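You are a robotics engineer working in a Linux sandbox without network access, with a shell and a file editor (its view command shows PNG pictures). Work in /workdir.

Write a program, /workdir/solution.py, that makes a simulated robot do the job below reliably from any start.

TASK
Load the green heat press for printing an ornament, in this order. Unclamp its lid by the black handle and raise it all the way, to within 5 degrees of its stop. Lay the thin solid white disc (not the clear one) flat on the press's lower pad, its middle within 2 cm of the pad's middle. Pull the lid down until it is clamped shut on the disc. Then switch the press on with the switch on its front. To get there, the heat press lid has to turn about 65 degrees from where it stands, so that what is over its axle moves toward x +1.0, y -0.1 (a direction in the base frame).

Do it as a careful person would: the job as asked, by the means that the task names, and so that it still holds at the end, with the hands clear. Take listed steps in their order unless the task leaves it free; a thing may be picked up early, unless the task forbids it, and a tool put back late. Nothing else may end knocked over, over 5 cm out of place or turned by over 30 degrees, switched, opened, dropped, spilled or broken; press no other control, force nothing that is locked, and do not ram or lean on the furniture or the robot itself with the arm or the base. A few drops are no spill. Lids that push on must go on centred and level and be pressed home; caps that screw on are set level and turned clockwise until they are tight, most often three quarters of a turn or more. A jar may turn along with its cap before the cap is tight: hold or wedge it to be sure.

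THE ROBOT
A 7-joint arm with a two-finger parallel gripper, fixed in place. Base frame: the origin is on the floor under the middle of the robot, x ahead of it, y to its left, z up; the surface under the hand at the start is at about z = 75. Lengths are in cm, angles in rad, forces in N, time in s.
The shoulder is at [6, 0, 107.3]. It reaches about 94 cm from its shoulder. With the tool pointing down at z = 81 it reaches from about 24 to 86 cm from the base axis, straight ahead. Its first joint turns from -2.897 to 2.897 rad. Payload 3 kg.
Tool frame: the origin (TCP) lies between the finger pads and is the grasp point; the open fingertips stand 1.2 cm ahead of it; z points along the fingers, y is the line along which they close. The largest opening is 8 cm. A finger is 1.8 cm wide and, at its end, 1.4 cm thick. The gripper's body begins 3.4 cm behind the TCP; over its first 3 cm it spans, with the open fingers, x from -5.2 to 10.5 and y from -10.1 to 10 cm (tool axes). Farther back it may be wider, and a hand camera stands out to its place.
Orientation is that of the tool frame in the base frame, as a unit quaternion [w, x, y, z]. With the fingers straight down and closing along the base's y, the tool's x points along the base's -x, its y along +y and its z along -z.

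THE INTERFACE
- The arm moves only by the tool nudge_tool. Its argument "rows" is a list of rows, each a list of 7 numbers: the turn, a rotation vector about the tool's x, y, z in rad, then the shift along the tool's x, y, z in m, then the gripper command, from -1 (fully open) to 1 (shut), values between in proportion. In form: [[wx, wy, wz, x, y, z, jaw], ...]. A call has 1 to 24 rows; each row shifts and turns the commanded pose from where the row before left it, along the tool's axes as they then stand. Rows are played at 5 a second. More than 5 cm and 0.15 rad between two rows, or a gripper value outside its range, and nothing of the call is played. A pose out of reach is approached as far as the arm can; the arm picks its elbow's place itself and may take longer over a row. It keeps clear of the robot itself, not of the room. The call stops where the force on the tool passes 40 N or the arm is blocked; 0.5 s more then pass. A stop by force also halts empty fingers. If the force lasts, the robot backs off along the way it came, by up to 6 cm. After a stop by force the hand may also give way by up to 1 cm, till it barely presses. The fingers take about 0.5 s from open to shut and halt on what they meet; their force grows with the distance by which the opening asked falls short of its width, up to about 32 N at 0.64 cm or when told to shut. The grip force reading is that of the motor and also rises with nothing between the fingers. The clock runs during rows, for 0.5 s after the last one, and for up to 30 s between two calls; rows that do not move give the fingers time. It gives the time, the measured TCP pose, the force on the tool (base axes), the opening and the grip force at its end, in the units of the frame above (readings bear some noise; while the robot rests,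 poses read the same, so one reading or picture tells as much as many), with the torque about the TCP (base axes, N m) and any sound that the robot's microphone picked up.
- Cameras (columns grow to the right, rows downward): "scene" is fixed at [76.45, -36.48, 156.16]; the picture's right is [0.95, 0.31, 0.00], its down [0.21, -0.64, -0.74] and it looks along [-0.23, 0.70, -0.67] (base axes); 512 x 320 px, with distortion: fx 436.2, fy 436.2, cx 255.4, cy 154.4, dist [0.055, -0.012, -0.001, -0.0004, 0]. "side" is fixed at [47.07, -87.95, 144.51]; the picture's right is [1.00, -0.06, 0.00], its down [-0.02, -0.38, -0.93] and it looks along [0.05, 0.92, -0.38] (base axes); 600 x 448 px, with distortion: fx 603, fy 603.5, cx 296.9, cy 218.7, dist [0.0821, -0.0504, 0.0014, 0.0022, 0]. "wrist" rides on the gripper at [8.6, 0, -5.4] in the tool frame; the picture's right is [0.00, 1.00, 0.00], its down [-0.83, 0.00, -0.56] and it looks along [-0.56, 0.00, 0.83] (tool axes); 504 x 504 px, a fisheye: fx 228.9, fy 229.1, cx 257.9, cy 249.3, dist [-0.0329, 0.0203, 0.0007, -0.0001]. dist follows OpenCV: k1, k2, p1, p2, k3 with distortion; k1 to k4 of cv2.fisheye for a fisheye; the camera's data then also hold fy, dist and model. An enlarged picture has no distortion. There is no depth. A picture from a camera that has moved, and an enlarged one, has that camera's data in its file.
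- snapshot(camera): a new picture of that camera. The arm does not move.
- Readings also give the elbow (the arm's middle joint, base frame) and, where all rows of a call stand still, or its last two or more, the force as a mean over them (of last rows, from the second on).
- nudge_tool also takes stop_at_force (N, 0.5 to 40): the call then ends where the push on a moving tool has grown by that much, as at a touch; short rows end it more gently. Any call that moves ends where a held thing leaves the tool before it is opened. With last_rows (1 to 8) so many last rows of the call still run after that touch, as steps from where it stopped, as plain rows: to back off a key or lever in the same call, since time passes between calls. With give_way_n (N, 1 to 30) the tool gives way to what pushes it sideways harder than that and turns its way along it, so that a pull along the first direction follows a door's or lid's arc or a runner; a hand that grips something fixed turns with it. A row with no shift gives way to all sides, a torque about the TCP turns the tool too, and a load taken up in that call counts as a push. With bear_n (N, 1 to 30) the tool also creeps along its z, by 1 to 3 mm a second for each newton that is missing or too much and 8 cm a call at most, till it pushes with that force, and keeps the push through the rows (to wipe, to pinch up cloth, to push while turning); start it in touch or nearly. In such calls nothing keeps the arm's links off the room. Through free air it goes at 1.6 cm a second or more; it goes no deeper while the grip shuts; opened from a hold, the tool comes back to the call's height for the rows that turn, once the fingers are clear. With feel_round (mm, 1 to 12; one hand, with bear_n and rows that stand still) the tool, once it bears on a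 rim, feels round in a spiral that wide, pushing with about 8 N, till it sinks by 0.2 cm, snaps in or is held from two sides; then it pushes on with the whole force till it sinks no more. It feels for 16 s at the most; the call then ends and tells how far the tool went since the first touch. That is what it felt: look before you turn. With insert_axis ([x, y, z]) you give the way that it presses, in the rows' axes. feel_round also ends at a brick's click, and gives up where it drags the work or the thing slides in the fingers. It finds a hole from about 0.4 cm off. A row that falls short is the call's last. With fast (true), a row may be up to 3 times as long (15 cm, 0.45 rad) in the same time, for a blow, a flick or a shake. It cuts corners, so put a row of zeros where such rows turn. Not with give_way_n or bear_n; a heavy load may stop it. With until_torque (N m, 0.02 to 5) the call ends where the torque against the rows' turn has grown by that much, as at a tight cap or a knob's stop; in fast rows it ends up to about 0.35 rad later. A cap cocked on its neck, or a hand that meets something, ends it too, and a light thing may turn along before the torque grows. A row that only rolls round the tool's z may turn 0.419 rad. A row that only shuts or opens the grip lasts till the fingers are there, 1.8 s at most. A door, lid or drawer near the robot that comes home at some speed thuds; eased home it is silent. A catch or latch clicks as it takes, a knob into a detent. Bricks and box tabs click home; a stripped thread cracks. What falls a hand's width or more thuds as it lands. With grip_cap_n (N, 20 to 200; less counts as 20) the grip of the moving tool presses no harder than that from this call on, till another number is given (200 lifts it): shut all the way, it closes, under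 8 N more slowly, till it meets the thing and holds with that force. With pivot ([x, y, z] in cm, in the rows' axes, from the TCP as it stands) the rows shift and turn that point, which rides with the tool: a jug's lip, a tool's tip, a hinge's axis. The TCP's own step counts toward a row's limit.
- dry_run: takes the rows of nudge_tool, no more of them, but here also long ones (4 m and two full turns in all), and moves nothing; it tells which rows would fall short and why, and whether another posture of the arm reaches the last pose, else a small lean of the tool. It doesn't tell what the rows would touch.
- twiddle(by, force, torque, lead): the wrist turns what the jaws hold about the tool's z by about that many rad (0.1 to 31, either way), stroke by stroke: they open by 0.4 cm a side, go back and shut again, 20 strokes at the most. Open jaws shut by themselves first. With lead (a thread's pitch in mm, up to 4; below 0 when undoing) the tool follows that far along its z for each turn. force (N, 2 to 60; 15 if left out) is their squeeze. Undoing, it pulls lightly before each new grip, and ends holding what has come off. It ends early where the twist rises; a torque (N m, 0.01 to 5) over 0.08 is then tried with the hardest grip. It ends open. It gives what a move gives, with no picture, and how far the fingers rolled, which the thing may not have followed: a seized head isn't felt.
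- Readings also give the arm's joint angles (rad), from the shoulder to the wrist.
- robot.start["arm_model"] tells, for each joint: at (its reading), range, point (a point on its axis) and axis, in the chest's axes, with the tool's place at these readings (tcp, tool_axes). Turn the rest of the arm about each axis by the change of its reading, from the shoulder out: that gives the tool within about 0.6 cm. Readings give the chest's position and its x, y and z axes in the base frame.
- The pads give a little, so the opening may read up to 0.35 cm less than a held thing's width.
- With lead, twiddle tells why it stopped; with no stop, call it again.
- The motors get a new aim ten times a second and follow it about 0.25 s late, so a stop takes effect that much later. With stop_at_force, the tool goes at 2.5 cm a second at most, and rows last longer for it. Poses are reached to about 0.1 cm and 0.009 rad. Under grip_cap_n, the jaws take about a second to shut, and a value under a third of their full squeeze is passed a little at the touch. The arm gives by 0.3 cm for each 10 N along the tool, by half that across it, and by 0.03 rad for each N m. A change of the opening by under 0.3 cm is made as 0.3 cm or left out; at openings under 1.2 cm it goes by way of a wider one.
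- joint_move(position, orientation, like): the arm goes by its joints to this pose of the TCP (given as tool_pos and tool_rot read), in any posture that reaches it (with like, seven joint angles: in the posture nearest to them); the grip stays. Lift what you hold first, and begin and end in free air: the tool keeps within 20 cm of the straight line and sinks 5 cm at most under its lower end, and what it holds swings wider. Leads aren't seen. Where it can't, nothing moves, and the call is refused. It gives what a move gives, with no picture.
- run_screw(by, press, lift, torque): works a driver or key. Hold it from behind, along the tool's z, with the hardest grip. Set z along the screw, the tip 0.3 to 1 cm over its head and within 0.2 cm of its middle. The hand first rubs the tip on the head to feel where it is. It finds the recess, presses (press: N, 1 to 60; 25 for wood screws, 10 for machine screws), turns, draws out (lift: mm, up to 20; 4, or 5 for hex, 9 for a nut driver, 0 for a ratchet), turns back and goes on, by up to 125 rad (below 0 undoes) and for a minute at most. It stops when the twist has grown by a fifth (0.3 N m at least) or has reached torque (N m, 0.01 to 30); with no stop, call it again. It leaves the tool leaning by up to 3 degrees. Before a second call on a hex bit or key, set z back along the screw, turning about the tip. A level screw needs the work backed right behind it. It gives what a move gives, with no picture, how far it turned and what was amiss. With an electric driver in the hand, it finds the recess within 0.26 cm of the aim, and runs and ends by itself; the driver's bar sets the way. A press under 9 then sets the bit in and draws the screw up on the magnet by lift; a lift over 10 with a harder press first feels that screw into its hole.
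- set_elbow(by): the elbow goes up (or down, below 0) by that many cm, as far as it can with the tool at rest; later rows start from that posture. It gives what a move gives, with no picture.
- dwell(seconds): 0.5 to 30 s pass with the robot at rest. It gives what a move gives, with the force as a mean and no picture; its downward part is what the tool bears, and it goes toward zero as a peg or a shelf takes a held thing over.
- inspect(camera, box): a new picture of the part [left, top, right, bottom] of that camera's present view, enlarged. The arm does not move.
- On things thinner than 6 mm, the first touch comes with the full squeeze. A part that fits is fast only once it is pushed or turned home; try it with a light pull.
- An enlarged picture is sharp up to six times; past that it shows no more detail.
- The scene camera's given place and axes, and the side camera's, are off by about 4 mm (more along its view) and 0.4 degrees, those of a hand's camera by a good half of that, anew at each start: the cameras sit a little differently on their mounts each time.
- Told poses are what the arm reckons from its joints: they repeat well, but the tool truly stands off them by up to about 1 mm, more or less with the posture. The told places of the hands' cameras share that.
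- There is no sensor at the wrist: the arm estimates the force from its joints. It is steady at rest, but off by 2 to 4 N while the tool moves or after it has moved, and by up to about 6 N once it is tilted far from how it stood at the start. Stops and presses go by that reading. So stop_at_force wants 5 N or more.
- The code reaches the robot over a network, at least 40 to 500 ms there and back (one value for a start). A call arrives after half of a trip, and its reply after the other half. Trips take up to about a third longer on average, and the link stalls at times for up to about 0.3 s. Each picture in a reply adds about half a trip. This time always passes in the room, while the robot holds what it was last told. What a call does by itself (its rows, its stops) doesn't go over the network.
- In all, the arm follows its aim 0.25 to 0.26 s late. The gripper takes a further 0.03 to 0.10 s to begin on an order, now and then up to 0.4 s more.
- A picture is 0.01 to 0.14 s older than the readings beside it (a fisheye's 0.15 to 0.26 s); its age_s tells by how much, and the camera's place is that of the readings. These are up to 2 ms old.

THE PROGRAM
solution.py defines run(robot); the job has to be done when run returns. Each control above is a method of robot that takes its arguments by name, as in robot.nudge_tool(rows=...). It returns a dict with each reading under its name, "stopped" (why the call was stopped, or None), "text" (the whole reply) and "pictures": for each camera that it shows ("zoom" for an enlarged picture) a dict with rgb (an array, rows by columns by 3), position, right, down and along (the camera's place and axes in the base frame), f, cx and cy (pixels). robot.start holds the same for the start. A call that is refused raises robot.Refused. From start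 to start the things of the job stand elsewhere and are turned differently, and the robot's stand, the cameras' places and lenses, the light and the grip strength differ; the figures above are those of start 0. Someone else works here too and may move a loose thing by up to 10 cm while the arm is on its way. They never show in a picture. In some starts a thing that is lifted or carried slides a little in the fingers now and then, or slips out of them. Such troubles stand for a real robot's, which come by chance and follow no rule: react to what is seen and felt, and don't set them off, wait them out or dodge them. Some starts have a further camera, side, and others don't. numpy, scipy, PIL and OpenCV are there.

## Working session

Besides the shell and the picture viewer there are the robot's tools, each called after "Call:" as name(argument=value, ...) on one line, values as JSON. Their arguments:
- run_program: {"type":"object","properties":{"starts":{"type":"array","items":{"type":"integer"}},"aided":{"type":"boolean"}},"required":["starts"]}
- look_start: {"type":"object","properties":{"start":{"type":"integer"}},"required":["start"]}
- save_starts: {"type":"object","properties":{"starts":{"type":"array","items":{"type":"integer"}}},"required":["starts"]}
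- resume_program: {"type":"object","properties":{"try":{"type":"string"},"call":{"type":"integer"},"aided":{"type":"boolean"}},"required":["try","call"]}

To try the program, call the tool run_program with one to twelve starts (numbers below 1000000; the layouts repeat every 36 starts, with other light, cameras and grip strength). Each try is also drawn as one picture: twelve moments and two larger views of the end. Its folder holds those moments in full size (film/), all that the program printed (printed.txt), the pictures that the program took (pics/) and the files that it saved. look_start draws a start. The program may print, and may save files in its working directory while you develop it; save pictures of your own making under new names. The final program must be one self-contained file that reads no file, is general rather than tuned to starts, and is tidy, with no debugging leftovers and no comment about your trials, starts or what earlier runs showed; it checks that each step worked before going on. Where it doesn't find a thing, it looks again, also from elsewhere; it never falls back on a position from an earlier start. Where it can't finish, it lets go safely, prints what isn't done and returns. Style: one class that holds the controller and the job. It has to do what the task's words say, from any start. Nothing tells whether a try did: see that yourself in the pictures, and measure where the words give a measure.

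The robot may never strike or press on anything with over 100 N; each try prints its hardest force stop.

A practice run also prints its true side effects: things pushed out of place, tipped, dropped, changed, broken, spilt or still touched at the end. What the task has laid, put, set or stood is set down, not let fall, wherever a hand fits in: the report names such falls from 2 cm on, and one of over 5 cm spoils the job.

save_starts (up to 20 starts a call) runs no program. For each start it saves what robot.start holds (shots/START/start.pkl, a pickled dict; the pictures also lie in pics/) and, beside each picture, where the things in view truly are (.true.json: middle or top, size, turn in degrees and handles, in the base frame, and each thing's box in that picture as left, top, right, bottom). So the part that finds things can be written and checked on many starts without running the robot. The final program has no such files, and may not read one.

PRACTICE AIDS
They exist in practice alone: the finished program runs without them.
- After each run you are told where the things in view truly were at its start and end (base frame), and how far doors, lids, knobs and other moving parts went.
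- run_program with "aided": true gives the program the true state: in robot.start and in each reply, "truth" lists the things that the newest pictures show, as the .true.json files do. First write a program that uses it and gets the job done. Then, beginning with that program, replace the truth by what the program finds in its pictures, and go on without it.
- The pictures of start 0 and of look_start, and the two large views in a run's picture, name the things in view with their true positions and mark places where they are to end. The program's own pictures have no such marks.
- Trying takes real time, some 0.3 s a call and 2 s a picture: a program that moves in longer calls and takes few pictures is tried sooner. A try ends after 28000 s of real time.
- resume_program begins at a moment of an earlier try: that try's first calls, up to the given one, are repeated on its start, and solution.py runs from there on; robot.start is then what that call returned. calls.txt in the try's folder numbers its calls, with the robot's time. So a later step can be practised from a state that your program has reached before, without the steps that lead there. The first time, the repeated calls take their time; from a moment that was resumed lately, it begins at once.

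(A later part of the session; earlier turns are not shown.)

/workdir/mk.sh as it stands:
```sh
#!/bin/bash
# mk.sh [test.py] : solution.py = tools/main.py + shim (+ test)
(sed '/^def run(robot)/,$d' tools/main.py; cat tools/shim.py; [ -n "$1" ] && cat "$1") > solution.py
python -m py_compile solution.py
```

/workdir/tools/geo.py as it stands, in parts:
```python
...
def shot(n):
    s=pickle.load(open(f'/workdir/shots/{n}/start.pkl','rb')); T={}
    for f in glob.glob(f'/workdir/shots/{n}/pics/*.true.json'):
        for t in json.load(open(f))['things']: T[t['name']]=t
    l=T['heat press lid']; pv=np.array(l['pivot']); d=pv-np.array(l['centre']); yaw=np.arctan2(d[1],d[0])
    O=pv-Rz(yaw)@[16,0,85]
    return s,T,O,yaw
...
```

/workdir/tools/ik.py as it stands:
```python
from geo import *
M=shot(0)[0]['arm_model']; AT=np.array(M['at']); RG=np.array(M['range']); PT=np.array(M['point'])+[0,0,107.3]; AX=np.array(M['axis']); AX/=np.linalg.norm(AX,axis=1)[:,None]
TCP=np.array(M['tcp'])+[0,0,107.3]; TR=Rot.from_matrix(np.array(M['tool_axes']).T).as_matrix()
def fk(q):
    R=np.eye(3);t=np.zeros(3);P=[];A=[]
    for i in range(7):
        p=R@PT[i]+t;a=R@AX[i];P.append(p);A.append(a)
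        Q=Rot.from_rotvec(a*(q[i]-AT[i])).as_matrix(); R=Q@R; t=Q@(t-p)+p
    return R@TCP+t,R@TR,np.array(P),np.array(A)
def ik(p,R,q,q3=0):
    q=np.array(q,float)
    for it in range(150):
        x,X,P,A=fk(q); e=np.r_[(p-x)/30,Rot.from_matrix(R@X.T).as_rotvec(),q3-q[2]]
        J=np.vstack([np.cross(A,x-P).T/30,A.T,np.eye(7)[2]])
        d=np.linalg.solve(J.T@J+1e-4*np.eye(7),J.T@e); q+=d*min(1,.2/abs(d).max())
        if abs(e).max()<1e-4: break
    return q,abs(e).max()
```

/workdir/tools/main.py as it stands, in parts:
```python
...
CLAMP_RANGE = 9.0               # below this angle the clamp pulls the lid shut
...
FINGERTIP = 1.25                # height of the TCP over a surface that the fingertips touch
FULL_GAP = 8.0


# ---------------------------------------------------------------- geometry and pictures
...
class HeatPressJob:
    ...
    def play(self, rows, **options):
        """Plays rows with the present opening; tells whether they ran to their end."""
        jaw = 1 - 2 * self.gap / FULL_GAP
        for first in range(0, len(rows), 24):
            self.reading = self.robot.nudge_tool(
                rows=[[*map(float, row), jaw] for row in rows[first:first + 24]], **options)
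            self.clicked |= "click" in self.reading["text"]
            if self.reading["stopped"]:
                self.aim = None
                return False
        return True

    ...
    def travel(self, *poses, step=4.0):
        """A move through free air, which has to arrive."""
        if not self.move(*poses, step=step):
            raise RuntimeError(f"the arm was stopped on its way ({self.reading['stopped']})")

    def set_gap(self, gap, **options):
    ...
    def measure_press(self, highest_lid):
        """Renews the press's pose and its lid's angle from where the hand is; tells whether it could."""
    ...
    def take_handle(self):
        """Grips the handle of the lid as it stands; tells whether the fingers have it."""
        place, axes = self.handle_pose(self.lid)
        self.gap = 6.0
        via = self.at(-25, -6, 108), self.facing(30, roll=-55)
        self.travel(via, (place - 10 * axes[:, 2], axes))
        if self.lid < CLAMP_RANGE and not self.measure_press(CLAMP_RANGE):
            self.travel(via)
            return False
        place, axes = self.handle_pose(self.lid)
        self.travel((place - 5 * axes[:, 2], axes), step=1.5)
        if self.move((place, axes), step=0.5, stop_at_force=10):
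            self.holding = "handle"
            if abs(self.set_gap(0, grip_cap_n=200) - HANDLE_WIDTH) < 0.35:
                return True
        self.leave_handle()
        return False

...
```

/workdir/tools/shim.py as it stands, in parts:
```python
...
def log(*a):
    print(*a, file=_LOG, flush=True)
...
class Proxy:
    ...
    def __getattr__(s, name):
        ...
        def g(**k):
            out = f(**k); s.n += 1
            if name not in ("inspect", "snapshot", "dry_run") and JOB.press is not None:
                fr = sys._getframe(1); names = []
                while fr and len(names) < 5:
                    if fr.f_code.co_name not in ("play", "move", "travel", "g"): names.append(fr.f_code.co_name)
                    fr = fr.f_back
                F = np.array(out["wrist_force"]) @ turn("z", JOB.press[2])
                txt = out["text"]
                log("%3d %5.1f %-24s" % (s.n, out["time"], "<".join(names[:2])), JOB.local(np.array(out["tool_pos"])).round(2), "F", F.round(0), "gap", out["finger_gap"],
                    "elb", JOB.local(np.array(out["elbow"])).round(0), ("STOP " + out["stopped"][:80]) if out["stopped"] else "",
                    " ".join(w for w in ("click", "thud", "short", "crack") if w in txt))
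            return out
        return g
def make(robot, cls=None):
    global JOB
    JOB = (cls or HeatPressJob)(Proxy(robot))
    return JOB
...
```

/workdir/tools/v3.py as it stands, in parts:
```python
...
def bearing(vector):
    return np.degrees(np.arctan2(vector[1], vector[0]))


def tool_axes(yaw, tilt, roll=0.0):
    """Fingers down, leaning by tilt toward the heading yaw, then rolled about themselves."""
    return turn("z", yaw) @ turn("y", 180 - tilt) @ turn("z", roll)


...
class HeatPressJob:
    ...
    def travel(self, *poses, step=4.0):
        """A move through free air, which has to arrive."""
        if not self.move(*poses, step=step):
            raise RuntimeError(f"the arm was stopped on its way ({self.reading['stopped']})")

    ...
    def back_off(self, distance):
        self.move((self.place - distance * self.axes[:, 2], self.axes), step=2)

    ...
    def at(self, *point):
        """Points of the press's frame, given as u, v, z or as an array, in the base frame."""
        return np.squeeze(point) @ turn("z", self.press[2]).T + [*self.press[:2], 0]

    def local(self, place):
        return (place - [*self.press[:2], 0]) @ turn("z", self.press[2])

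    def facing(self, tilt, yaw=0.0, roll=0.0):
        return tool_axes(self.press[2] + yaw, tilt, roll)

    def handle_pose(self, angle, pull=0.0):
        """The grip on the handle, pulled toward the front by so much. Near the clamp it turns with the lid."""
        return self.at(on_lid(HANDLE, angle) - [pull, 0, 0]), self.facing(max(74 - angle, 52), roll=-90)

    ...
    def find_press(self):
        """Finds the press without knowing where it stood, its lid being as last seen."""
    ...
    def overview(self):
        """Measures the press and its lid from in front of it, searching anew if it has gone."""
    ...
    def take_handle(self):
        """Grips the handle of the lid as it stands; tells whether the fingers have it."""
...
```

```bash
cd /workdir && python - <<'EOF'
s=open('tools/shim.py').read()
s=s.replace('''JOB.local(np.array(out["elbow"])).round(0), (''','''JOB.local(np.array(out["elbow"])).round(0), "q", np.array(out["joint angles"]).round(2), (''')
s=s.replace('''            return out
''','''                if "short" in txt: log("      ", txt[:400].replace("\\n", " | "))
            return out
''')
open('tools/shim.py','w').write(s)
EOF
cat > /tmp/t1.py <<'EOF'
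def run(robot):
    j = make(robot)
    j.find_press()
    j.travel((j.place, j.axes))
    j.take_handle()
EOF
./mk.sh /tmp/t1.py; export PYTHONPATH=$PYTHONPATH:tools; python - <<'EOF'
import numpy as np, main as S
from ik import *
np.set_printoptions(suppress=True,linewidth=200)
print(RG.T)
for n in (17,0,8,35,26,16,9,25,27,14,19):
    s,T,O,yaw=shot(n); y=np.degrees(yaw)
    for tilt in (74,60):
      for back in (0,10):
        R=S.tool_axes(y,tilt,-90); p=O+Rz(yaw)@S.HANDLE-back*R[:,2]
        q=np.array(s['joint angles']); q[0]=np.arctan2(O[1],O[0])
        # continuation from a downward pose
        for t in np.linspace(0,1,8):
            q,e=ik(p,S.tool_axes(y,tilt*t,-90*t),q,0)
        print(n,tilt,back,q.round(2),round(e,4))
EOF
```

```text
[[-2.86234 -1.72788 -2.86234  0.10472 -2.86234 -0.57596 -3.64774]
 [ 2.86234  1.72788  2.86234  3.03687  2.86234  3.12414  2.07694]]
17 74 0 [ 0.61  0.35 -0.    2.31 -2.43  0.9   1.25] 0.0
17 74 10 [ 0.75  0.12 -0.    2.58 -2.29  0.97  1.23] 0.0
17 60 0 [ 0.54  0.33  0.    2.23 -2.29  0.58  1.07] 0.0
17 60 10 [ 0.63  0.04  0.    2.5  -2.14  0.61  0.98] 0.0
0 74 0 [ 0.63  0.52 -0.    2.04 -2.22  0.88  1.1 ] 0.0
0 74 10 [ 0.77  0.31 -0.    2.31 -2.1   0.97  1.1 ] 0.0
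0 60 0 [ 0.57  0.49 -0.    1.99 -2.01  0.6   0.87] 0.0
0 60 10 [ 0.68  0.23  0.    2.25 -1.9   0.66  0.83] 0.0001
8 74 0 [ 0.9   0.46 -0.    2.14 -1.96  1.03  1.06] 0.0
8 74 10 [ 1.08  0.3  -0.    2.32 -1.8   1.12  1.04] 0.0
8 60 0 [ 0.83  0.41 -0.    2.12 -1.8   0.77  0.87] 0.0001
8 60 10 [ 0.98  0.19 -0.    2.31 -1.63  0.85  0.81] 0.0001
35 74 0 [ 0.84  0.38 -0.    2.28 -2.04  1.03  1.13] 0.0
35 74 10 [ 1.03  0.2  -0.    2.47 -1.86  1.12  1.1 ] 0.0
35 60 0 [ 0.76  0.33 -0.    2.25 -1.9   0.75  0.95] 0.0001
35 60 10 [ 0.92  0.09 -0.    2.45 -1.71  0.83  0.86] 0.0001
26 74 0 [ 0.66  0.36 -0.    2.31 -2.25  0.96  1.19] 0.0
26 74 10 [ 0.83  0.15 -0.    2.54 -2.08  1.04  1.17] 0.0
26 60 0 [ 0.58  0.32 -0.    2.25 -2.1   0.66  1.01] 0.0
26 60 10 [ 0.71  0.05  0.    2.49 -1.93  0.71  0.91] 0.0
16 74 0 [-0.04  0.61 -0.    1.89 -1.99  0.94  0.97] 0.0
16 74 10 [ 0.11  0.43 -0.    2.12 -1.87  1.04  0.98] 0.0
16 60 0 [-0.1   0.57 -0.    1.86 -1.77  0.7   0.74] 0.0001
16 60 10 [ 0.02  0.35 -0.    2.09 -1.66  0.78  0.73] 0.0001
9 74 0 [-1.11  0.54 -0.    1.99 -2.4   0.79  1.16] 0.0
9 74 10 [-1.    0.3  -0.    2.3  -2.32  0.88  1.17] 0.0
9 60 0 [-1.17  0.53 -0.    1.91 -2.18  0.49  0.92] 0.0
9 60 10 [-1.09  0.25 -0.    2.21 -2.1   0.55  0.89] 0.0
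25 74 0 [ 1.54  0.44 -0.    2.17 -2.19  0.94  1.13] 0.0
25 74 10 [ 1.7   0.24 -0.    2.41 -2.04  1.03  1.12] 0.0
25 60 0 [ 1.47  0.4  -0.    2.12 -2.01  0.65  0.93] 0.0
25 60 10 [ 1.6   0.15 -0.    2.36 -1.86  0.72  0.86] 0.0001
27 74 0 [-0.23  0.42 -0.    2.2  -2.41  0.87  1.22] 0.0
27 74 10 [-0.1   0.19 -0.    2.48 -2.29  0.95  1.21] 0.0
27 60 0 [-0.29  0.4   0.    2.12 -2.25  0.55  1.02] 0.0
27 60 10 [-0.2   0.12  0.    2.4  -2.12  0.59  0.95] 0.0
14 74 0 [ 0.54  0.55 -0.    1.96 -2.51  0.75  1.2 ] 0.0
14 74 10 [ 0.64  0.3  -0.    2.29 -2.44  0.84  1.22] 0.0
14 60 0 [ 0.49  0.55  0.    1.87 -2.29  0.43  0.96] 0.0
14 60 10 [ 0.55  0.26 -0.    2.19 -2.22  0.48  0.94] 0.0
19 74 0 [ 0.72  0.36 -0.    2.31 -2.26  0.96  1.19] 0.0
19 74 10 [ 0.89  0.15 -0.    2.55 -2.09  1.04  1.17] 0.0
19 60 0 [ 0.65  0.32 -0.    2.25 -2.11  0.65  1.01] 0.0
19 60 10 [ 0.77  0.05  0.    2.49 -1.94  0.7   0.92] 0.0
```

Call:
run_program(starts=[125,108])

```text
start 125: the program ran to its end; ended at 17 s after 15 calls; force stops 0; side effects: none; picture: runs/018_start125/film.png
truly, at the start (base frame, cm): heat press lid middle [71.4, 29.0, 84.0], turned to -0.0 degrees (shut 0.0, open 65.0); white print blank middle [45.1, 0.0, 75.1], turned 8.0 degrees; heat press switch middle [61.4, 24.3, 77.1], slid to 0.0 (shut 0.0, open 1.4); engraver switch middle [73.3, -1.3, 95.0], slid to 0.0 (shut 0.0, open 1.4); start key middle [78.0, 4.0, 98.7], slid to -0.0 (shut 0.0, open 0.2)
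truly, at the end (base frame, cm): heat press lid middle [71.4, 29.0, 84.0], turned to -0.0 degrees (shut 0.0, open 65.0); white print blank middle [45.1, 0.0, 75.1], turned 8.0 degrees; heat press switch middle [61.4, 24.3, 77.1], slid to 0.0 (shut 0.0, open 1.4); start key middle [78.0, 4.0, 98.7], slid to -0.0 (shut 0.0, open 0.2); engraver switch middle [73.3, -1.3, 95.0], slid to 0.0 (shut 0.0, open 1.4); heat press middle [76.8, 29.3, 81.2], turned -87.0 degrees; laser engraver middle [84.0, 4.0, 86.8], turned -90.0 degrees; clear acrylic blank middle [64.5, -6.5, 75.1], turned -90.0 degrees
truly, parts that move: heat press lid turns from 0 (shut) to 65 (open) degrees: -0 at the start, -0 to -0 on the way, -0 at the end; heat press switch slides from 0 (shut) to 14 (open) mm: 0 at the start, 0 to 0 on the way, 0 at the end; engraver switch slides from 0 (shut) to 14 (open) mm: 0 at the start, 0 to 0 on the way, 0 at the end; start key slides from 0 (shut) to 2 (open) mm: -0 at the start, -0 to -0 on the way, -0 at the end; engraver drawer slides from 0 (shut) to 155 (open) mm: 0 at the start, 0 to 0 on the way, 0 at the end

start 108: the program ran to its end; ended at 16 s after 12 calls; force stops 0; side effects: press head is still touched; picture: runs/018_start108/film.png
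truly, at the start (base frame, cm): heat press lid middle [77.0, 32.4, 84.0], turned to -0.0 degrees (shut 0.0, open 65.0); white print blank middle [48.7, 16.5, 75.1], turned 111.0 degrees; heat press switch middle [66.5, 28.7, 77.1], slid to 0.0 (shut 0.0, open 1.4)
truly, at the end (base frame, cm): heat press lid middle [77.0, 32.4, 84.0], turned to -0.0 degrees (shut 0.0, open 65.0); white print blank middle [48.7, 16.5, 75.1], turned 111.0 degrees; heat press switch middle [66.5, 28.7, 77.1], slid to 0.0 (shut 0.0, open 1.4); heat press middle [82.4, 32.1, 81.2], turned -93.0 degrees; start key middle [83.0, -1.0, 98.7], slid to -0.0 (shut 0.0, open 0.2); engraver switch middle [78.3, -6.3, 95.0], slid to 0.0 (shut 0.0, open 1.4); laser engraver middle [89.0, -1.0, 86.8], turned -90.0 degrees; engraver drawer middle [86.5, -1.0, 78.1], slid to 0.0 (shut 0.0, open 15.5); heat press cord middle [104.8, 25.7, 77.1]
truly, parts that move: heat press lid turns from 0 (shut) to 65 (open) degrees: -0 at the start, -0 to -0 on the way, -0 at the end; heat press switch slides from 0 (shut) to 14 (open) mm: 0 at the start, 0 to 0 on the way, 0 at the end; engraver switch slides from 0 (shut) to 14 (open) mm: 0 at the start, 0 to 0 on the way, 0 at the end; start key slides from 0 (shut) to 2 (open) mm: -0 at the start, -0 to -0 on the way, -0 at the end; engraver drawer slides from 0 (shut) to 155 (open) mm: 0 at the start, 0 to 0 on the way, 0 at the end
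```

```bash
cd /workdir && cut -c1-450 runs/018_start125/log.txt | head -14;  cut -c1-250 runs/018_start108/log.txt; for d in runs/017_*; do echo $d $(python - $d <<'EOF'
import sys,re
L=[l for l in open(sys.argv[1]+'/log.txt') if 'elb' in l]
E=[(l.split()[2],[float(x) for x in re.search(r'elb \[(.*?)\]',l).group(1).split()]) for l in L]
m=min(E,key=lambda e:e[1][2]); v=max(E,key=lambda e:e[1][1])
print('minz',m,'maxv',v,'first',E[0][1])
EOF
); done
```

```text
   fit dark 2 [ 0.14 -0.15  0.16] 0.66
   fit yellow 3 [70.74 28.89  2.34] 0.73
  7   5.5 run<<module>             [-33.19 -13.56 108.98] F [-0. -2.  2.] gap 8.01 elb [-82. -26. 136.] q [ 0.15 -0.77  0.24  2.74  0.21  1.   -0.11]  
  8   9.3 take_handle<run          [-21.16  -0.    92.77] F [ 0.  2. -2.] gap 6.01 elb [-77.   4. 107.] q [-0.93 -1.53  1.8   2.72 -0.12 -0.57  0.2 ]  
   fit dark 2 [70.85 29.    2.45] 0.83
   fit yellow 1 [0.14] 0.74
 10  10.6 take_handle<run          [-19.39  -0.17  92.36] F [ 0.  3. -3.] gap 6.01 elb [-74.   5. 109.] q [-1.03 -1.44  1.87  2.67  0.08 -0.57 -0.03]  short
       time: 10.6 | tool_pos: [51.49, 28.0, 92.36] | tool_rot: [-0.433, 0.574, -0.555, 0.418] | wrist_force: [0.3, 3.4, -2.6] | ft_torque: [0.03, -0.07, -0.41] | finger_gap: 6.01 | grasp_force: 0.1 | joint angles: [-1.026, -1.443, 1.868, 2.667, 0.075, -0.572, -0.028] | elbow: [-3.59, 31.21, 108.91] | out of reach, approached as far as the arm can: row 2 (row 2: joint 6 at its end (1 is at the shoulder); short by 0.6 cm an
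 11  12.0 take_handle<run          [-18.09  -0.37  92.08] F [-0.  3. -2.] gap 6.01 elb [-73.   6. 109.] q [-1.07 -1.44  1.88  2.63  0.09 -0.57 -0.05]  short
       time: 12.0 | tool_pos: [52.79, 27.86, 92.08] | tool_rot: [-0.431, 0.572, -0.557, 0.421] | wrist_force: [-0.6, 2.7, -2.2] | ft_torque: [-0.06, -0.08, -0.38] | finger_gap: 6.01 | grasp_force: 0.0 | joint angles: [-1.072, -1.443, 1.876, 2.632, 0.093, -0.574, -0.051] | elbow: [-2.2, 31.61, 108.9] | out of reach, approached as far as the arm can: row 4 (row 4: joint 6 at its end (1 is at the shoulder); short by 0.6 cm a
 12  13.4 set_gap<take_handle      [-18.1   -0.35  92.09] F [-0.  3. -2.] gap 0.0 elb [-73.   6. 109.] q [-1.07 -1.44  1.88  2.63  0.09 -0.57 -0.05]  
 13  14.8 set_gap<leave_handle     [-18.1   -0.35  92.09] F [-1.  3. -2.] gap 5.96 elb [-73.   6. 109.] q [-1.07 -1.44  1.88  2.63  0.09 -0.57 -0.05]  
 14  16.0 back_off<leave_handle    [-23.26  -0.2   93.56] F [ 1.  2. -3.] gap 5.96 elb [-79.   4. 111.] q [-0.88 -1.4   1.86  2.77  0.11 -0.52 -0.05]  short
       time: 16.0 | tool_pos: [47.62, 27.81, 93.56] | tool_rot: [-0.431, 0.573, -0.556, 0.42] | wrist_force: [0.9, 2.1, -2.9] | ft_torque: [0.22, -0.03, -0.31] | finger_gap: 5.96 | grasp_force: 0.1 | joint angles: [-0.878, -1.395, 1.857, 2.772, 0.106, -0.517, -0.052] | elbow: [-8.11, 29.31, 110.61] | out of reach, approached as far as the arm can: row 3 (row 3: the arm would meet the robot's body; short by 0.6 cm and 0.0 
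   fit dark 2 [-0.09 -0.11  0.1 ] 0.79
   fit yellow 3 [76.38 32.62 -3.73] 0.72
  7   5.6 run<<module>             [-29.09 -16.82 109.04] F [-0. -1.  1.] gap 8.01 elb [-69. -47. 138.] q [ 0.98 -0.5  -0.52  2.5  -0.34  0.93  0.31]  
  8   9.4 take_handle<run          [-21.19   0.09  92.79] F [-2. -2.  3.] gap 6.0 elb [-58. -22. 135.] q [ 1.05  0.32 -0.28  2.29 -2.06  0.91  1.13]  
   fit dark 2 [76.26 32.46 -3.62] 0.79
   fit yellow 1 [0.09] 0.78
 10  11.4 take_handle<run          [-16.35   0.11  91.47] F [-2. -3.  3.] gap 6.0 elb [-56. -20. 133.] q [ 0.99  0.43 -0.3   2.17 -2.12  0.84  1.15]  
 11  14.6 take_handle<run          [-11.6    0.07  90.07] F [-3. -4.  3.] gap 6.0 elb [-53. -19. 130.] q [ 0.92  0.54 -0.3   2.03 -2.16  0.78  1.17]  
 12  16.0 set_gap<take_handle      [-11.6    0.07  90.08] F [-3. -3.  3.] gap 2.37 elb [-53. -19. 130.] q [ 0.92  0.54 -0.3   2.03 -2.15  0.78  1.17]  
runs/017_start110 minz ('touch_down<carry_disc', [-39.0, -24.0, 122.0]) maxv ('switch_on<run', [-51.0, -14.0, 129.0]) first [-53.0, -25.0, 136.0]
runs/017_start112 minz ('touch_down<carry_disc', [-36.0, -31.0, 117.0]) maxv ('take_handle<open_lid', [-51.0, -27.0, 136.0]) first [-51.0, -27.0, 136.0]
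runs/017_start113 minz ('touch_down<carry_disc', [-39.0, -26.0, 120.0]) maxv ('switch_on<run', [-50.0, -19.0, 129.0]) first [-50.0, -29.0, 134.0]
runs/017_start118 minz ('touch_down<carry_disc', [-41.0, -21.0, 123.0]) maxv ('switch_on<run', [-55.0, -9.0, 127.0]) first [-54.0, -24.0, 136.0]
runs/017_start119 minz ('take_handle<open_lid', [-78.0, -2.0, 104.0]) maxv ('take_handle<open_lid', [-69.0, -0.0, 105.0]) first [-78.0, -2.0, 104.0]
runs/017_start121 minz ('switch_on<run', [-53.0, -6.0, 125.0]) maxv ('switch_on<run', [-56.0, -6.0, 126.0]) first [-50.0, -25.0, 137.0]
runs/017_start125 minz ('take_handle<open_lid', [-77.0, 5.0, 105.0]) maxv ('take_handle<open_lid', [-73.0, 6.0, 109.0]) first [-77.0, 5.0, 107.0]
runs/017_start126 minz ('touch_down<carry_disc', [-36.0, -33.0, 116.0]) maxv ('switch_on<run', [-48.0, -21.0, 128.0]) first [-47.0, -32.0, 133.0]
runs/017_start127 minz ('touch_down<carry_disc', [-36.0, -26.0, 125.0]) maxv ('switch_on<run', [-56.0, -6.0, 126.0]) first [-50.0, -25.0, 137.0]
runs/017_start128 minz ('touch_down<carry_disc', [-39.0, -23.0, 122.0]) maxv ('switch_on<run', [-51.0, -14.0, 129.0]) first [-52.0, -26.0, 136.0]
runs/017_start129 minz ('touch_down<carry_disc', [-42.0, -21.0, 121.0]) maxv ('switch_on<run', [-60.0, -9.0, 123.0]) first [-53.0, -26.0, 135.0]
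runs/017_start130 minz ('touch_down<carry_disc', [-42.0, -19.0, 123.0]) maxv ('switch_on<run', [-57.0, -6.0, 125.0]) first [-49.0, -30.0, 134.0]
```

```bash
cd /workdir && cat > /tmp/t1.py <<'EOF'
def run(robot):
    j = make(robot)
    j.find_press()
    j.travel((j.at(-26, -6, 108), j.facing(30, roll=-30)))
    log([k for k in j.reading])
    place, axes = j.at(-25, -3, 96), j.facing(74, roll=-90)
    x, y, z, w = Rotation.from_matrix(axes).as_quat()
    b = np.radians(bearing(j.at(-45, 0, 0)))
    j.reading = j.robot.joint_move(position=list(map(float, place)), orientation=[float(a) for a in (w, x, y, z)], like=[float(b), 0.3, 0.3, 2.3, -2.0, 0.9, 1.1])
    log(j.reading["text"])
    j.aim = None
    place, axes = j.handle_pose(0)
    j.travel((place - 10 * axes[:, 2], axes))
    j.travel((place - 4 * axes[:, 2], axes))
    for a in (9, 15, 22, 30, 40, 50, 65, 50, 40, 30, 22, 15, 9, 0):
        place, axes = j.handle_pose(a)
        j.travel((place - 4 * axes[:, 2], axes))
    j.back_off(8)
    j.travel((j.at(-25, -6, 110), j.facing(35, roll=-55)))
    j.overview()
EOF
./mk.sh /tmp/t1.py
```

```text
(no output)
```

Call:
run_program(starts=[125,122])

```text
start 125: the program ran to its end; ended at 39 s after 28 calls; force stops 0; side effects: none; picture: runs/019_start125/film.png
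truly, at the start (base frame, cm): heat press lid middle [71.4, 29.0, 84.0], turned to -0.0 degrees (shut 0.0, open 65.0); white print blank middle [45.1, 0.0, 75.1], turned 8.0 degrees; heat press switch middle [61.4, 24.3, 77.1], slid to 0.0 (shut 0.0, open 1.4); engraver switch middle [73.3, -1.3, 95.0], slid to 0.0 (shut 0.0, open 1.4); start key middle [78.0, 4.0, 98.7], slid to -0.0 (shut 0.0, open 0.2)
truly, at the end (base frame, cm): heat press lid middle [71.4, 29.0, 84.0], turned to -0.0 degrees (shut 0.0, open 65.0); white print blank middle [45.1, 0.0, 75.1], turned 8.0 degrees; heat press switch middle [61.4, 24.3, 77.1], slid to 0.0 (shut 0.0, open 1.4); start key middle [78.0, 4.0, 98.7], slid to -0.0 (shut 0.0, open 0.2); engraver switch middle [73.3, -1.3, 95.0], slid to 0.0 (shut 0.0, open 1.4)
truly, parts that move: heat press lid turns from 0 (shut) to 65 (open) degrees: -0 at the start, -0 to -0 on the way, -0 at the end; heat press switch slides from 0 (shut) to 14 (open) mm: 0 at the start, 0 to 0 on the way, 0 at the end; engraver switch slides from 0 (shut) to 14 (open) mm: 0 at the start, 0 to 0 on the way, 0 at the end; start key slides from 0 (shut) to 2 (open) mm: -0 at the start, -0 to -0 on the way, -0 at the end; engraver drawer slides from 0 (shut) to 155 (open) mm: 0 at the start, 0 to 0 on the way, 0 at the end

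start 122: the program ran to its end; ended at 43 s after 28 calls; force stops 0; side effects: none; picture: runs/019_start122/film.png
truly, at the start (base frame, cm): heat press lid middle [80.5, 33.7, 84.0], turned to -0.0 degrees (shut 0.0, open 65.0); white print blank middle [59.8, 26.9, 75.1], turned 14.0 degrees; heat press switch middle [70.7, 28.3, 77.1], slid to 0.0 (shut 0.0, open 1.4)
truly, at the end (base frame, cm): heat press lid middle [80.5, 33.7, 84.0], turned to -0.0 degrees (shut 0.0, open 65.0); white print blank middle [59.8, 26.9, 75.1], turned 14.0 degrees; heat press switch middle [70.7, 28.3, 77.1], slid to 0.0 (shut 0.0, open 1.4); start key middle [83.0, 4.0, 98.7], slid to -0.0 (shut 0.0, open 0.2); engraver switch middle [78.3, -1.3, 95.0], slid to 0.0 (shut 0.0, open 1.4)
truly, parts that move: heat press lid turns from 0 (shut) to 65 (open) degrees: -0 at the start, -0 to -0 on the way, -0 at the end; heat press switch slides from 0 (shut) to 14 (open) mm: 0 at the start, 0 to 0 on the way, 0 at the end; engraver switch slides from 0 (shut) to 14 (open) mm: 0 at the start, 0 to 0 on the way, 0 at the end; start key slides from 0 (shut) to 2 (open) mm: -0 at the start, -0 to -0 on the way, -0 at the end; engraver drawer slides from 0 (shut) to 155 (open) mm: 0 at the start, 0 to 0 on the way, 0 at the end
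```

```bash
cd /workdir && cut -c1-420 runs/019_start125/log.txt | sed 's/run<<module>    //';  cut -c1-250 runs/019_start122/log.txt | sed 's/run<<module>    //' | grep -v "^\["
```

```text
   fit dark 2 [ 0.14 -0.15  0.16] 0.66
   fit yellow 3 [70.72 28.89  2.45] 0.73
  7   6.2          [-26.1   -5.96 107.99] F [-2.  0.  0.] gap 8.01 elb [-77. -22. 138.] q [ 0.07 -0.57  0.51  2.72  0.03  0.47 -0.03]  
['stopped', 'text', 'time', 'tool_pos', 'tool_rot', 'wrist_force', 'mean force', 'ft_torque', 'finger_gap', 'grasp_force', 'joint angles', 'elbow', "joints allow a turn about the tool's z of", 'chest position', 'chest axes', 'pictures']
  8  10.1          [-25.02  -3.03  96.02] F [-1.  1. -4.] gap 8.01 elb [-63. -22. 140.] q [ 0.44 -0.1   0.31  2.74 -2.25  0.92  1.2 ]  
time: 10.1
tool_pos: [45.85, 24.79, 96.02]
tool_rot: [-0.434, 0.575, -0.554, 0.417]
wrist_force: [-0.8, 1.0, -3.6]
ft_torque: [0.34, -0.36, -0.11]
finger_gap: 8.01
grasp_force: 0.0
joint angles: [0.442, -0.099, 0.309, 2.744, -2.253, 0.922, 1.203]
elbow: [9.18, 4.28, 139.5]
chest position: [-0.0, 0.0, 107.3]
chest axes: [[1.0, 0.0, 0.0], [0.0, 1.0, 0.0], [0.0, 0.0, 1.0]]
  9  11.5          [-21.09   0.03  92.74] F [ 1.  1. -2.] gap 8.01 elb [-56. -19. 138.] q [ 0.44  0.12  0.31  2.59 -2.3   1.    1.21]  
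 10  12.9          [-15.34   0.03  91.08] F [-0.  2. -2.] gap 8.01 elb [-52. -19. 136.] q [ 0.39  0.27  0.26  2.44 -2.4   0.98  1.21]  
 11  14.3          [-13.99   0.08  95.98] F [-0. -0. -4.] gap 8.01 elb [-54. -21. 137.] q [ 0.34  0.15  0.24  2.36 -2.25  0.65  1.01]  
 12  15.5          [-12.67   0.14  99.02] F [ 1.  1. -3.] gap 8.01 elb [-55. -21. 138.] q [ 0.31  0.11  0.21  2.3  -2.08  0.48  0.79]  
 13  16.7          [-10.8    0.11 102.36] F [-0.  2. -3.] gap 8.01 elb [-56. -22. 138.] q [ 0.28  0.09  0.18  2.23 -1.71  0.34  0.4 ]  
 14  17.9          [ -8.5    0.08 105.57] F [-0.  1. -3.] gap 8.01 elb [-56. -22. 138.] q [ 0.27  0.09  0.17  2.17 -1.56  0.32  0.22]  
 15  19.3          [ -5.     0.17 108.97] F [-0.  2. -2.] gap 8.01 elb [-55. -22. 138.] q [ 0.25  0.12  0.17  2.08 -1.37  0.31  0.01]  
 16  20.7          [ -0.97  -0.03 111.71] F [ 0.  1. -0.] gap 8.01 elb [-53. -22. 137.] q [ 0.22  0.19  0.18  1.95 -1.2   0.33 -0.19]  
 17  22.1          [  5.74  -0.09 114.47] F [-0.  2. -2.] gap 8.01 elb [-48. -22. 134.] q [ 0.19  0.34  0.22  1.71 -1.01  0.38 -0.43]  
 18  23.6          [ -1.01  -0.07 111.73] F [ 1.  3. -2.] gap 8.01 elb [-53. -22. 137.] q [ 0.24  0.18  0.17  1.96 -1.2   0.33 -0.19]  
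 19  25.0          [ -4.98  -0.04 108.95] F [ 1.  1. -2.] gap 8.01 elb [-55. -22. 138.] q [ 0.26  0.12  0.16  2.08 -1.36  0.32  0.  ]  
 20  26.4          [ -8.49  -0.02 105.5 ] F [-0.  2. -0.] gap 8.01 elb [-56. -22. 138.] q [ 0.28  0.09  0.16  2.18 -1.55  0.32  0.22]  
 21  27.6          [-10.78  -0.02 102.38] F [ 1.  3. -1.] gap 8.01 elb [-56. -22. 138.] q [ 0.3   0.09  0.16  2.24 -1.7   0.34  0.39]  
 22  28.8          [-12.71  -0.04  99.01] F [ 1.  2. -1.] gap 8.01 elb [-55. -21. 138.] q [ 0.33  0.11  0.19  2.3  -2.06  0.48  0.79]  
 23  30.0          [-14.05  -0.04  95.9 ] F [ 1.  3. -2.] gap 8.01 elb [-55. -20. 137.] q [ 0.36  0.15  0.22  2.36 -2.25  0.66  1.01]  
 24  31.4          [-15.36  -0.01  91.12] F [ 0.  3. -0.] gap 8.01 elb [-52. -18. 136.] q [ 0.41  0.26  0.25  2.44 -2.39  0.98  1.21]  
 25  33.5 back_off<run             [-23.02  -0.    93.33] F [ 1.  1. -3.] gap 8.01 elb [-58. -20. 138.] q [ 0.47  0.07  0.32  2.64 -2.25  1.    1.21]  
 26  35.9          [-24.96  -6.04 109.95] F [ 1.  1. -1.] gap 8.01 elb [-72. -32. 139.] q [ 0.64 -0.51 -0.11  2.68 -0.69  0.52  0.05]  
 27  38.5 overview<run             [-25.99  -4.06 111.97] F [ 2.  1. -3.] gap 8.01 elb [-74. -30. 139.] q [ 0.51 -0.54  0.08  2.65 -0.51  0.55  0.92]  
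   fit dark 2 [70.68 28.91  2.45] 0.85
   fit yellow 1 [-0.06] 0.54
   fit dark 2 [-0.24  0.16  0.  ] 0.74
   fit yellow 3 [79.85 33.45  6.1 ] 0.73
  7   7.4          [-25.96  -5.99 108.  ] F [ 0.  1. -1.] gap 8.0 elb [-76. -21. 140.] q [-0.08 -0.22  0.56  2.44 -0.19  0.42  0.03]  
  8  11.3          [-24.99  -3.03  95.95] F [-1. -1.  0.] gap 8.0 elb [-66. -20. 138.] q [ 0.43  0.12  0.19  2.46 -2.44  0.83  1.19]  
time: 11.3
tool_pos: [55.32, 27.78, 95.95]
tool_rot: [-0.447, 0.594, -0.536, 0.401]
wrist_force: [-0.9, -1.3, 0.1]
ft_torque: [0.08, 0.25, 0.21]
finger_gap: 8.0
grasp_force: 0.1
joint angles: [0.426, 0.12, 0.19, 2.463, -2.445, 0.833, 1.192]
elbow: [16.09, 6.31, 137.7]
chest position: [-0.01, 0.0, 107.29]
chest axes: [[1.0, 0.0, 0.0], [0.0, 1.0, 0.0], [0.0, 0.0, 1.0]]
  9  13.0          [-21.12  -0.    92.79] F [-1.  0.  0.] gap 8.0 elb [-62. -18. 135.] q [ 0.52  0.3   0.12  2.3  -2.44  0.87  1.18]  
 10  14.5          [-15.28  -0.01  91.16] F [-1. -1.  1.] gap 8.0 elb [-58. -17. 132.] q [ 0.48  0.45  0.1   2.11 -2.49  0.82  1.18]  
 11  16.1          [-13.97   0.04  95.98] F [-1.  0. -1.] gap 8.0 elb [-59. -19. 134.] q [ 0.44  0.38  0.08  2.02 -2.29  0.53  0.94]  
 12  17.4          [-12.74   0.06  99.15] F [-1. -1.  0.] gap 8.0 elb [-59. -19. 134.] q [ 0.43  0.35  0.04  1.95 -2.05  0.36  0.68]  
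 13  18.8          [-10.73   0.   102.37] F [-1.  0. -0.] gap 8.0 elb [-59. -20. 134.] q [ 0.4   0.35  0.03  1.9  -1.56  0.26  0.18]  
 14  20.1          [ -8.54  -0.05 105.49] F [-0.  0.  0.] gap 8.0 elb [-59. -20. 134.] q [ 0.37  0.36  0.06  1.85 -1.38  0.26 -0.02]  
 15  21.6          [ -5.02  -0.07 108.91] F [-1.  0.  1.] gap 8.0 elb [-58. -20. 133.] q [ 0.31  0.4   0.11  1.73 -1.17  0.3  -0.26]  
 16  23.1          [ -1.03  -0.04 111.68] F [ 0. -0.  0.] gap 8.0 elb [-56. -21. 131.] q [ 0.26  0.49  0.18  1.56 -1.01  0.36 -0.46]  
 17  24.6          [  5.75  -0.04 114.53] F [-1. -0.  1.] gap 8.0 elb [-51. -20. 126.] q [ 0.24  0.7   0.26  1.19 -0.84  0.49 -0.72]  
 18  26.1          [ -0.99  -0.08 111.72] F [-0. -0. -0.] gap 8.0 elb [-56. -20. 131.] q [ 0.27  0.48  0.17  1.57 -1.    0.35 -0.47]  
 19  27.6          [ -4.99  -0.05 108.9 ] F [-1. -0.  1.] gap 8.0 elb [-58. -20. 133.] q [ 0.33  0.4   0.09  1.73 -1.16  0.29 -0.26]  
 20  29.2          [ -8.54  -0.   105.5 ] F [-1.  0.  1.] gap 8.0 elb [-59. -20. 134.] q [ 0.39  0.36  0.03  1.85 -1.36  0.25 -0.02]  
 21  30.5          [-10.75  -0.06 102.36] F [-0. -0.  0.] gap 8.0 elb [-59. -20. 134.] q [ 0.43  0.35 -0.01  1.9  -1.55  0.24  0.18]  
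 22  31.9          [-12.69   0.01  98.94] F [-1.  1.  1.] gap 8.0 elb [-59. -19. 134.] q [ 0.48  0.36 -0.02  1.95 -2.04  0.34  0.69]  
 23  33.2          [-14.    -0.    95.85] F [-1. -0. -0.] gap 8.0 elb [-59. -18. 134.] q [ 0.5   0.38  0.02  2.02 -2.3   0.51  0.97]  
 24  34.8          [-15.41  -0.02  91.08] F [-1. -1.  0.] gap 8.0 elb [-58. -16. 132.] q [ 0.53  0.45  0.05  2.11 -2.49  0.81  1.2 ]  
 25  37.0 back_off<run             [-23.09  -0.02  93.18] F [-1.  0. -0.] gap 8.0 elb [-63. -18. 136.] q [ 0.57  0.26  0.09  2.36 -2.42  0.88  1.2 ]  
 26  39.5          [-25.03  -6.   109.93] F [ 1. -1.  0.] gap 8.0 elb [-75. -25. 140.] q [ 0.55 -0.2  -0.08  2.41 -0.58  0.41 -0.13]  
 27  42.2 overview<run             [-26.07  -4.03 111.95] F [-0. -0.  0.] gap 8.0 elb [-76. -25. 140.] q [ 0.44 -0.23  0.08  2.4  -0.51  0.46  0.82]  
   fit dark 2 [79.83 33.45  5.99] 0.83
   fit yellow 1 [0.07] 0.55
```

```bash
cd /workdir && python - <<'EOF'
s=open('tools/main.py').read()
def rep(a,b):
    global s
    assert s.count(a)==1,(a,s.count(a))
    s=s.replace(a,b)
rep('''            if self.reading["stopped"]:
                self.aim = None
''','''            if self.reading["stopped"] or "out of reach" in self.reading["text"]:
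                self.aim = None
''')
rep('''            raise RuntimeError(f"the arm was stopped on its way ({self.reading['stopped']})")
''','''            raise RuntimeError(f"the arm did not arrive ({self.reading['stopped'] or 'out of reach'})")

    def take_posture(self, place, axes, wrist):
        """Goes to a pose by the joints, the wrist's three near the given angles and the elbow up on the right."""
        x, y, z, w = Rotation.from_matrix(axes).as_quat()
        heading = np.radians(bearing(place - 20 * axes[:, 2]))
        self.aim = None
        self.reading = self.robot.joint_move(position=place.tolist(), orientation=[float(n) for n in (w, x, y, z)],
                                             like=[float(heading) - 0.4, 0.4, 0.4, 2.2, *wrist])
        if self.reading["stopped"]:
            raise RuntimeError(f"the arm did not arrive ({self.reading['stopped']})")
''')
rep('''        via = self.at(-25, -6, 108), self.facing(30, roll=-55)
        self.travel(via, (place - 10 * axes[:, 2], axes))
        if self.lid < CLAMP_RANGE and not self.measure_press(CLAMP_RANGE):
            self.travel(via)
            return False
''','''        via = self.at(-25, -6, 108), self.facing(30, roll=-55)
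        if self.lid < 45:
            self.take_posture(self.at(self.local(place - 16 * axes[:, 2]) - [0, 4, 0]), axes, WRIST_BENT_RIGHT)
        else:
            self.travel(via)
        self.travel((place - 10 * axes[:, 2], axes))
        if self.lid < CLAMP_RANGE and not self.measure_press(CLAMP_RANGE):
            self.travel(via)
            return False
''')
rep("FULL_GAP = 8.0\n","FULL_GAP = 8.0\nWRIST_BENT_RIGHT = (-1.8, 0.9, 0.8)     # the last three joints, in rad\n")
open('tools/main.py','w').write(s)
EOF
./mk.sh
```

```text
(no output)
```

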